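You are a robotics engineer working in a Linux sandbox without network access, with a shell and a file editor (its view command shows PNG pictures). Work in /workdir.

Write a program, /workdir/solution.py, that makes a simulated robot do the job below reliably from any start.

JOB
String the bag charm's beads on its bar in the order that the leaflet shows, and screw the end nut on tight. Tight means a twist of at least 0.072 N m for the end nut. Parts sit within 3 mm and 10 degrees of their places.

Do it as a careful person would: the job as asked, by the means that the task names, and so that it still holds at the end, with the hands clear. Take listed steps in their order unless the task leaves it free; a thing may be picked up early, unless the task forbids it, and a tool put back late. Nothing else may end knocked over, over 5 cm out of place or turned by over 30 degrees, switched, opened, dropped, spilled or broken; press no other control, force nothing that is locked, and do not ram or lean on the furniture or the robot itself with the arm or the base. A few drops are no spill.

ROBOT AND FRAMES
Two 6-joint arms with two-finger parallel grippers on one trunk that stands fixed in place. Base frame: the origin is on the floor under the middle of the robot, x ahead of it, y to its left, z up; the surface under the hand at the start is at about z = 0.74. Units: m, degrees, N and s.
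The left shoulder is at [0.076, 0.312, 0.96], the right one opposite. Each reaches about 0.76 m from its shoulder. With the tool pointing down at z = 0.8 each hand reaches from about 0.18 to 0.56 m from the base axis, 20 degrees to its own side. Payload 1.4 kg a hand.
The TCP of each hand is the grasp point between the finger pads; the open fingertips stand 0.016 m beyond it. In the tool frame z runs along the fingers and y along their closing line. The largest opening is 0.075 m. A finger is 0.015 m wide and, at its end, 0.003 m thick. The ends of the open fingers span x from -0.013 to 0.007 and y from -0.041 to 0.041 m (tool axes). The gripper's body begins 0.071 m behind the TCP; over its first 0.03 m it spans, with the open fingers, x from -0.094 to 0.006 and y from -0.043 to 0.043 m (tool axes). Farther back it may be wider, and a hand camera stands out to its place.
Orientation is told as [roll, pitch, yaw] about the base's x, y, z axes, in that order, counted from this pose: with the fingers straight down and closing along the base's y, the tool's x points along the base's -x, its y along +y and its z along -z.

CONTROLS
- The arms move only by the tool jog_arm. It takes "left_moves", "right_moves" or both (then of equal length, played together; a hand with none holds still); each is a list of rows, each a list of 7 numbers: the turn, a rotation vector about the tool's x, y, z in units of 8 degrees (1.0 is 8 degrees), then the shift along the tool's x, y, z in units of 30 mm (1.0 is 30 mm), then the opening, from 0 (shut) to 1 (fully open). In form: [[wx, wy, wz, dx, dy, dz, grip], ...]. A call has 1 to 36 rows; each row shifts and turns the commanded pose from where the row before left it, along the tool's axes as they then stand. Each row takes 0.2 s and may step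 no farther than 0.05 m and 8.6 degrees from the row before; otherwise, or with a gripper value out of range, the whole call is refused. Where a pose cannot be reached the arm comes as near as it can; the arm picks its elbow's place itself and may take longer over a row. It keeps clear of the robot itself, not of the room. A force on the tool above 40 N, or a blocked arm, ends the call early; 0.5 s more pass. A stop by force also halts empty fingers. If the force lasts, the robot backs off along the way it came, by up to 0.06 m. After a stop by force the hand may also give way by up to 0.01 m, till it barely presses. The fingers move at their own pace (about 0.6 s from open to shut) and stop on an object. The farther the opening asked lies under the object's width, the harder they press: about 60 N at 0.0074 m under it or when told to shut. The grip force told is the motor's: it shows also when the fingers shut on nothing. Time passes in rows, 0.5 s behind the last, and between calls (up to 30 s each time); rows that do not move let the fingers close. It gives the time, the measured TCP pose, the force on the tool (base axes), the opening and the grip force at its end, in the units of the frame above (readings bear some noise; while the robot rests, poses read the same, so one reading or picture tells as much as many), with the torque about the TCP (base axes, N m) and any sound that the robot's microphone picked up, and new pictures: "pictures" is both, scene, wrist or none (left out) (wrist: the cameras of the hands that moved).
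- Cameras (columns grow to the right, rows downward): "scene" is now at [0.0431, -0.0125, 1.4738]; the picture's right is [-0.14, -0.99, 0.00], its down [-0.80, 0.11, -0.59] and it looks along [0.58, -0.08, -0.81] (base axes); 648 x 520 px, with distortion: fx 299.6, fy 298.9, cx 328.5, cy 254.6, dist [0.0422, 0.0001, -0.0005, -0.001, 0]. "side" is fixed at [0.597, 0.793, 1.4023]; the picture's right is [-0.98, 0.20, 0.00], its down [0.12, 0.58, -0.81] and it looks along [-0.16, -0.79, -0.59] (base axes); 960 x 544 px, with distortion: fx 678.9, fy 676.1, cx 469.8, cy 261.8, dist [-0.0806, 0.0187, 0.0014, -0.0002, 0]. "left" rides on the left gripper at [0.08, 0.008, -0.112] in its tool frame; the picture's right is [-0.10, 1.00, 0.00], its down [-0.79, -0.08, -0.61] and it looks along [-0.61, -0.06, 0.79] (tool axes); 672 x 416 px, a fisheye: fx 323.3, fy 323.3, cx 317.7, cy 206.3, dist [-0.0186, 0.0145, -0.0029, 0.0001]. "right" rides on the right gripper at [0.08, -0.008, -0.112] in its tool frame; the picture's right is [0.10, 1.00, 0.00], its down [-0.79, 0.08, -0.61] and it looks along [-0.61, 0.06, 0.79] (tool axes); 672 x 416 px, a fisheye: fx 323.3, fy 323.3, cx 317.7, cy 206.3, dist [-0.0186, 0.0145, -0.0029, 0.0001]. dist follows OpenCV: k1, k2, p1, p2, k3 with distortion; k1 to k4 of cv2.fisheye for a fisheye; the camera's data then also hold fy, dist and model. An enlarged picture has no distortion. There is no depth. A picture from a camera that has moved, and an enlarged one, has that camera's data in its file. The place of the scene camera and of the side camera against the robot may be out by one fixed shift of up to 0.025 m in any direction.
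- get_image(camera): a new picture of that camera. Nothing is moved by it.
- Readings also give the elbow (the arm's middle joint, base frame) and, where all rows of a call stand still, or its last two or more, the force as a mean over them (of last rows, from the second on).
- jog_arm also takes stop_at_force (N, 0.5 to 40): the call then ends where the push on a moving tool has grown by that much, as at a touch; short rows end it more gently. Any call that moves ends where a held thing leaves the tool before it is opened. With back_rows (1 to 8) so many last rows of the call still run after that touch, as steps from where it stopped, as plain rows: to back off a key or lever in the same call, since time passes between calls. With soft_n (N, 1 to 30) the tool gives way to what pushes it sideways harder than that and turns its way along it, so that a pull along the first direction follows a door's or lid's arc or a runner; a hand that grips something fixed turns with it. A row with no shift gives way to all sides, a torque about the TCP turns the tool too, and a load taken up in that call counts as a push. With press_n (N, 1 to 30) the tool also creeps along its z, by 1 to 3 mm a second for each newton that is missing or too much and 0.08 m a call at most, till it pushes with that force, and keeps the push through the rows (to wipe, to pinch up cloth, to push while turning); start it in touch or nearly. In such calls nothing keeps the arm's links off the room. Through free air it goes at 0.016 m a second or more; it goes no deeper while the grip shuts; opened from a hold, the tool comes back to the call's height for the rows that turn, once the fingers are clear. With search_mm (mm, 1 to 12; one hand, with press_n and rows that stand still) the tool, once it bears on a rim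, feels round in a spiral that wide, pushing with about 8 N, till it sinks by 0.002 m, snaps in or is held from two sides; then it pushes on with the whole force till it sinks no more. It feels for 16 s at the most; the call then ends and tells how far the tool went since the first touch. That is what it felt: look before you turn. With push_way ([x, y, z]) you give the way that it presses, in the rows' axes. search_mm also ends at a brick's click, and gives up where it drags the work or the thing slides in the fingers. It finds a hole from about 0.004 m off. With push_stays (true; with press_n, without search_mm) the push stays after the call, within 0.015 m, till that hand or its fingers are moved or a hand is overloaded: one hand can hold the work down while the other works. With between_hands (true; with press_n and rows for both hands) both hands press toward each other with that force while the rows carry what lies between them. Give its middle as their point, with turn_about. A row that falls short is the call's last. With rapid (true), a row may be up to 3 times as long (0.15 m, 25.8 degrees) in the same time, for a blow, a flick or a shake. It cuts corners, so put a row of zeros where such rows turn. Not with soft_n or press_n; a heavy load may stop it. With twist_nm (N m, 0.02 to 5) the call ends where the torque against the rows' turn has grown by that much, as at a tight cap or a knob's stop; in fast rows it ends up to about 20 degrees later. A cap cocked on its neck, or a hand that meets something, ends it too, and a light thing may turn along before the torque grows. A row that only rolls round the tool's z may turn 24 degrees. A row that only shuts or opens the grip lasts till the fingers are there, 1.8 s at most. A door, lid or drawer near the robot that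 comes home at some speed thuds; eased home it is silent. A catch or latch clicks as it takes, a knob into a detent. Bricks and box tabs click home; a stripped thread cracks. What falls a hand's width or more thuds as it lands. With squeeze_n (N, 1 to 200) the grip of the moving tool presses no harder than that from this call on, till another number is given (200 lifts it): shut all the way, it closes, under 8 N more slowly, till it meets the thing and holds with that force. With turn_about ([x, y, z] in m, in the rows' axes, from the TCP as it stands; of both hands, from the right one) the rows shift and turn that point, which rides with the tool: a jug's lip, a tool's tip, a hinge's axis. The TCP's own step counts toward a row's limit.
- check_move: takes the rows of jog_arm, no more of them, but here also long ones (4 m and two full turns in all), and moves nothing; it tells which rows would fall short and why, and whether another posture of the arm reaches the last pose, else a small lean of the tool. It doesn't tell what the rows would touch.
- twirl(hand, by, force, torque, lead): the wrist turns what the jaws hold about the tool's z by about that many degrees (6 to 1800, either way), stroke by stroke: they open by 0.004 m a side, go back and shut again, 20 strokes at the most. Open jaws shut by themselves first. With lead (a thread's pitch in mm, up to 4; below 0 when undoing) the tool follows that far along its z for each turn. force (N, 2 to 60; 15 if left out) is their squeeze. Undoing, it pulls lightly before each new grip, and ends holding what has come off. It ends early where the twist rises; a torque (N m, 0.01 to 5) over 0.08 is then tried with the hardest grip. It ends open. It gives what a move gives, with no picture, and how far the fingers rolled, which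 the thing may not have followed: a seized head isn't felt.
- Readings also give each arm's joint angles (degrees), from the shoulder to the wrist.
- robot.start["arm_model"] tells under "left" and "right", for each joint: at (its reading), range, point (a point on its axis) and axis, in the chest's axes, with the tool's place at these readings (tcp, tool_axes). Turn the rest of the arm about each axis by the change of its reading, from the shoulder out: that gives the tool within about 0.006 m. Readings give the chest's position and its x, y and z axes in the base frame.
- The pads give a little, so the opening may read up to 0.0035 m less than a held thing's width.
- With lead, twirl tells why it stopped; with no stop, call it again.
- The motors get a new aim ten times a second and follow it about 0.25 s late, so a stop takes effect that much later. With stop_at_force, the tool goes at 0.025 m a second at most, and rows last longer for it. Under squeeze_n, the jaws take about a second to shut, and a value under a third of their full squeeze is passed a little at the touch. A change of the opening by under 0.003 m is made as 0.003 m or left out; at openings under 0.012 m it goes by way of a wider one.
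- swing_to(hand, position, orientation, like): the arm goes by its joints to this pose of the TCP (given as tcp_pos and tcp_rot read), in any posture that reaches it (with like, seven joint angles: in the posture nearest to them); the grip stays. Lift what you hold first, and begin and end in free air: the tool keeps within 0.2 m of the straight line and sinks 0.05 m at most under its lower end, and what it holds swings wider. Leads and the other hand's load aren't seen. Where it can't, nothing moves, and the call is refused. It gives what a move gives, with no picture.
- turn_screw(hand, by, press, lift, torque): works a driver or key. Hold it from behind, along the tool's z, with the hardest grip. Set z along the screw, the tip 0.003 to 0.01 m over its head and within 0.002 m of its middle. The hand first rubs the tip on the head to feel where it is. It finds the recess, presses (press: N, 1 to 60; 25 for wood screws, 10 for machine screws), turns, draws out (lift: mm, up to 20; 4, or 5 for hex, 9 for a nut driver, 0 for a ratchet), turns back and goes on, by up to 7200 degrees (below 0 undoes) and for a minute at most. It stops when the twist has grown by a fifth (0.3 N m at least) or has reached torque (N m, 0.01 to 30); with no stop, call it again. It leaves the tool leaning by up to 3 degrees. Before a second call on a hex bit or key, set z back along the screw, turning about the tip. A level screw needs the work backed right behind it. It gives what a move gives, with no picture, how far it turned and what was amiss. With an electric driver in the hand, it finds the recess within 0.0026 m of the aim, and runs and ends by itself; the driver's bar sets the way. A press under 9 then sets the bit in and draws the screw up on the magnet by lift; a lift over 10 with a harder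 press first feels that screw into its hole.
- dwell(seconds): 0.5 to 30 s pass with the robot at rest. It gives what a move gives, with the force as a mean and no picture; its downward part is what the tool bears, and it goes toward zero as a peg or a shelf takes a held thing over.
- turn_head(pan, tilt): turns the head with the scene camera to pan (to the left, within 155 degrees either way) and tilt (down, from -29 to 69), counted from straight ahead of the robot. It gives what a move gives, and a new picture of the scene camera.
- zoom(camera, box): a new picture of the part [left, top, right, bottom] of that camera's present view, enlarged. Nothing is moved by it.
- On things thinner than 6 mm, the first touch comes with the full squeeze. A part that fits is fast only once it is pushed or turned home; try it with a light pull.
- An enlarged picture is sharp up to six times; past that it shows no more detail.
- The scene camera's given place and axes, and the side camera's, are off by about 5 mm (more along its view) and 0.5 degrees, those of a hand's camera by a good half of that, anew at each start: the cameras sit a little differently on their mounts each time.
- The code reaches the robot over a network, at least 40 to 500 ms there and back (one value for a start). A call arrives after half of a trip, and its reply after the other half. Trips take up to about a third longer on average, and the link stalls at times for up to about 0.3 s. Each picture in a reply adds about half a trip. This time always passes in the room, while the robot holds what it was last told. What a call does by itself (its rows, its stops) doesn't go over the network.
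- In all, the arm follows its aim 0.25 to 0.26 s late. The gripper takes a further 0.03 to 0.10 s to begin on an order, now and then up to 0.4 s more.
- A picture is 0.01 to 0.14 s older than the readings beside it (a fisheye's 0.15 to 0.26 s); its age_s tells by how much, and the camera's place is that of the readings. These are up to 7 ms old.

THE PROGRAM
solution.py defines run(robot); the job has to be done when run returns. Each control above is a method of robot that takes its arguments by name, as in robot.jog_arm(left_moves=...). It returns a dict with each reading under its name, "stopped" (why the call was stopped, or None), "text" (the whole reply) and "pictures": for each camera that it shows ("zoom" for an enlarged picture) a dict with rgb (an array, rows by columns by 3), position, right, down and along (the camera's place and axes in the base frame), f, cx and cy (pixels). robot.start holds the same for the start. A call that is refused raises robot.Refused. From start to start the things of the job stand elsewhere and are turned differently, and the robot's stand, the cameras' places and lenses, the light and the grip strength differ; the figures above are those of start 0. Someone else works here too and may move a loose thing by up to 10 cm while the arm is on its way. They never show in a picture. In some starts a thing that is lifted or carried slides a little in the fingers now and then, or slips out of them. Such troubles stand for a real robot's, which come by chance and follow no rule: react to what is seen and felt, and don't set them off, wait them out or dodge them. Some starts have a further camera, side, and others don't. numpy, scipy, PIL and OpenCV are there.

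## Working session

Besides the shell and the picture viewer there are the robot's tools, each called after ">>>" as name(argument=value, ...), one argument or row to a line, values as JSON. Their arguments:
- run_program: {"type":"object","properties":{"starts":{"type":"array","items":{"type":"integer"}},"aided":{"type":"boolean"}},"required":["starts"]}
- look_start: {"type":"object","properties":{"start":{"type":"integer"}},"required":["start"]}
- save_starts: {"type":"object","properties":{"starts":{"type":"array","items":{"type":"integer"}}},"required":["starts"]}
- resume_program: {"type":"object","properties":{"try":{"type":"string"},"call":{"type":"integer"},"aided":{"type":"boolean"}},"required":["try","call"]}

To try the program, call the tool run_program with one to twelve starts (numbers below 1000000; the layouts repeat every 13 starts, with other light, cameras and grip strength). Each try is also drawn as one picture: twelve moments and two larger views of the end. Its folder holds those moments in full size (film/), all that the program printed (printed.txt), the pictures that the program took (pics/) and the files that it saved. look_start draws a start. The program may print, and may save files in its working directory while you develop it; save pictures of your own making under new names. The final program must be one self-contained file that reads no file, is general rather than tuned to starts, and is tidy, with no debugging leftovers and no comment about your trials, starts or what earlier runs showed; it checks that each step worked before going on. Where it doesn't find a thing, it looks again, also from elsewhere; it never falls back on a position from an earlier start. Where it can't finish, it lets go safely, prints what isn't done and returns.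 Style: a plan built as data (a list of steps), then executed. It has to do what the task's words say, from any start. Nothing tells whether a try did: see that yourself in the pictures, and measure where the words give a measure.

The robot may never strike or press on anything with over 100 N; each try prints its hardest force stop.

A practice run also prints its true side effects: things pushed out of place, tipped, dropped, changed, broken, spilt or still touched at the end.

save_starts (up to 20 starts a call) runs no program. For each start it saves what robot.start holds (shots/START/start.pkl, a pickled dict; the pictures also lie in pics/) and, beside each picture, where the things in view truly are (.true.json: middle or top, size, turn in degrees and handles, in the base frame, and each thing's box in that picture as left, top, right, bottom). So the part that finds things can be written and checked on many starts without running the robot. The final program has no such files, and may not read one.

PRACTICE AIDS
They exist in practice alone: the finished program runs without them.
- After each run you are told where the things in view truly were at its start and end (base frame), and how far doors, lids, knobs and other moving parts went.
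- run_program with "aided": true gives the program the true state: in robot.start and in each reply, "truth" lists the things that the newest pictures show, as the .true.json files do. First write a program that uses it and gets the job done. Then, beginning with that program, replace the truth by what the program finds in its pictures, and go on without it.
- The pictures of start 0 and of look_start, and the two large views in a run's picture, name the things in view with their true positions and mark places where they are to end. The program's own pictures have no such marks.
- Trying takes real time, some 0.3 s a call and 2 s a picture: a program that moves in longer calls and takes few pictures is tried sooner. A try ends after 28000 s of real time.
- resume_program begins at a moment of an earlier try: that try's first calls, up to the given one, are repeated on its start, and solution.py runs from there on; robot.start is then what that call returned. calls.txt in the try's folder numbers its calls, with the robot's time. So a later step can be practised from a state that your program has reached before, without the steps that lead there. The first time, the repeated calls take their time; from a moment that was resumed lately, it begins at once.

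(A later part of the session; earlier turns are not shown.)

```bash
cd /workdir && sed -n 1,60p solution.py && echo ... && tail -n 90 solution.py
```

```text
"""Strings the bag charm's beads on their bar in the leaflet's order and screws the end nut tight."""
from contextlib import suppress
from copy import copy
from dataclasses import dataclass, replace
from functools import partial

import cv2
import numpy as np
from scipy.ndimage import maximum_filter
from scipy.optimize import linear_sum_assignment
from scipy.spatial import ConvexHull
from scipy.spatial.transform import Rotation

MM = 0.001
UP = np.array([0.0, 0.0, 1.0])
DOWN = np.diag([-1.0, 1.0, -1.0])
TABLE = 0.74


# ---------------------------------------------------------------------------------------------- geometry

def unit(v):
    v = np.asarray(v, float)
    return v / np.maximum(np.linalg.norm(v, axis=-1, keepdims=True), 1e-12)


def norm(v):
    return np.linalg.norm(v, axis=-1)


def wrap(degrees, period=360.0):
    return (degrees + period / 2) % period - period / 2


def angle_between(a, b):
    return np.degrees(np.arccos(np.clip((unit(a) * unit(b)).sum(-1), -1, 1)))


def azimuth(v):
    return np.degrees(np.arctan2(v[..., 1], v[..., 0]))


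def turned(rotation_vector):
    return Rotation.from_rotvec(rotation_vector).as_matrix()


def turn_of(R):
    return Rotation.from_matrix(R).as_rotvec()


def euler(order, *degrees):
    angles = np.stack(np.broadcast_arrays(*degrees), -1)
    flat = Rotation.from_euler(order, angles.reshape(-1, len(order)), degrees=True).as_matrix()
    return flat.reshape(*angles.shape[:-1], 3, 3)


def lean(yaw, tilt):
    """Tool axes with level jaws and the fingers leaning by tilt from straight down toward the bearing yaw."""
    return euler('ZY', yaw, -np.asarray(tilt)) @ DOWN

...
    def fetch(self, kind):
        """Gets a part into a hand that can hold it upright over the bar, setting it down between grasps as needed."""
        for _ in range(5):
            arm, place = self.take(kind)
            if place:
                self.offered = kind
                return arm, place
            self.site.sightings.insert(0, set_down(self.site, arm, self.stations[kind is END_NUT]))
        raise Trouble(f'the {kind.name} would not stand upright')

    def on_bar(self, kind):
        """Whether a part sits on top of the strung beads, by the scene camera or else by a hand's camera.

        A ball's tilt hardly shows, so for a ball it is enough that both cameras see it in its place.
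        """
        shape, furniture = kind.shape, self.site.furniture
        place = furniture.tip - (self.site.free - shape.top) * UP
        self.clear_hands()
        view = self.zoom(place, 0.3)
        fit = find(view, shape, place, shape.attitudes([0]), 5 * MM, per_mm=3.6, depth=2 * MM, tilt=3)
        misfit = kind.misfit(view.colours_about(fit.pose.p, 0.7 * shape.radius) / furniture.table_colour(view, place))
        in_place = misfit < 0.7 and norm(view.level_with(fit.pose.p, place) - place) < 4 * MM
        if in_place and fit.score > 9:
            return True
        try:
            seen = recognise(self.peer_at(place, 0.04, 0.06), kind, place, 0.02)
        except Lost:
            return False
        upright = tilt_of(shape, seen.axis) < 20 or (in_place and shape is ROUND)
        return upright and norm(seen.p - place) < 0.022

    def string(self, kind):
        if not (self.offered is kind and self.on_bar(kind)):
            threading = Threading(self.site, *self.fetch(kind))
            threading.attempt(threading.put_on)
            if not self.on_bar(kind):
                raise Lost(f'the {kind.name} is not on the bar')
        self.site.strung.append(kind)

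    def start_nut(self):
        if not (self.screwing and self.screwing.holder.kind is None and self.on_bar(END_NUT)):
            self.screwing = Screwing(self.site, *self.fetch(END_NUT))
            self.screwing.start()

    def tighten_nut(self):
        try:
            self.screwing.tighten()
        except Lost:
            self.regroup()
            self.start_nut()
            self.screwing.tighten()


@dataclass
class Step:
    """An action that raises Trouble unless it is seen to have worked, and what to do before trying it again."""
    title: str
    action: callable
    regroup: callable
    attempts: int = 4


def execute(plan):
    """Carries out the steps in order, regrouping and trying again after trouble; gives those that are left undone."""
    for number, step in enumerate(plan):
        for attempt in range(step.attempts):
            try:
                if attempt:
                    step.regroup()
                step.action()
                break
            except (Trouble, ValueError, cv2.error) as trouble:
                print(f'Trying to {step.title}: {trouble}.')
        else:
            return plan[number:]
    return []


def run(robot):
    job = Job(robot)
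    undone = execute([Step('find the bar and read the leaflet', job.look_round, job.clear_hands),
                      Step("check the hands' cameras", job.calibrate, job.clear_hands),
                      Step('measure where the bar stands', job.register, job.look_round),
                      Step('find the parts', job.survey, job.clear_hands)])
    plan = [*[Step(f'string the {kind.name}', partial(job.string, kind), job.regroup, 14) for kind in job.order],
            Step('start the end nut', job.start_nut, job.regroup, 14),
            Step('screw the end nut tight', job.tighten_nut, job.regroup, 14)]
    undone = undone + plan if undone else execute(plan)
    undone += execute([Step('take the hands clear', job.clear_hands, lambda: None)])
    print('Not done: ' + '; '.join(step.title for step in undone) + '.' if undone else 'The charm is finished.')
```

```bash
cd /workdir && ls runs/035_start4002/film && for d in runs/035_start*; do cmp $d/solution.py solution.py || echo "differs $d"; done; python - <<'E'
import glob
from PIL import Image
for f in sorted(glob.glob('runs/035_start4002/film/*')): print(f, Image.open(f).size)
print(Image.open('runs/035_start4002/film.png').size)
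E
```

```text
00_0s.png
01_55s.png
02_98s.png
03_148s.png
04_218s.png
05_318s.png
06_397s.png
07_550s.png
08_765s.png
09_943s.png
10_1104s.png
11_1253s.png
runs/035_start4002/film/00_0s.png (640, 400)
runs/035_start4002/film/01_55s.png (640, 400)
runs/035_start4002/film/02_98s.png (640, 400)
runs/035_start4002/film/03_148s.png (640, 400)
runs/035_start4002/film/04_218s.png (640, 400)
runs/035_start4002/film/05_318s.png (640, 400)
runs/035_start4002/film/06_397s.png (640, 400)
runs/035_start4002/film/07_550s.png (640, 400)
runs/035_start4002/film/08_765s.png (640, 400)
runs/035_start4002/film/09_943s.png (640, 400)
runs/035_start4002/film/10_1104s.png (640, 400)
runs/035_start4002/film/11_1253s.png (640, 400)
(1280, 1000)
```

View /workdir/runs/035_start4013/film.png

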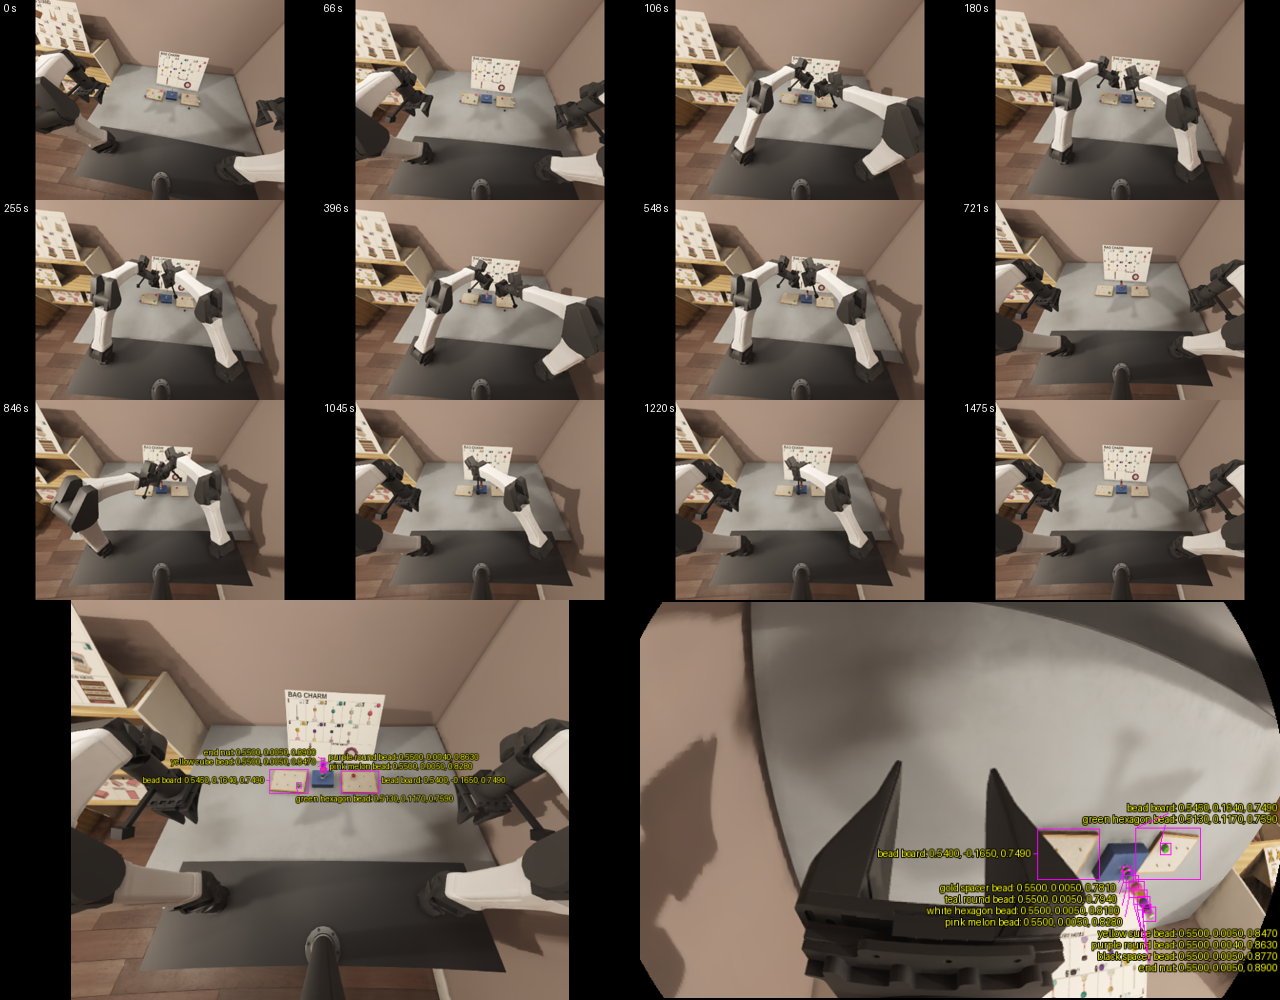

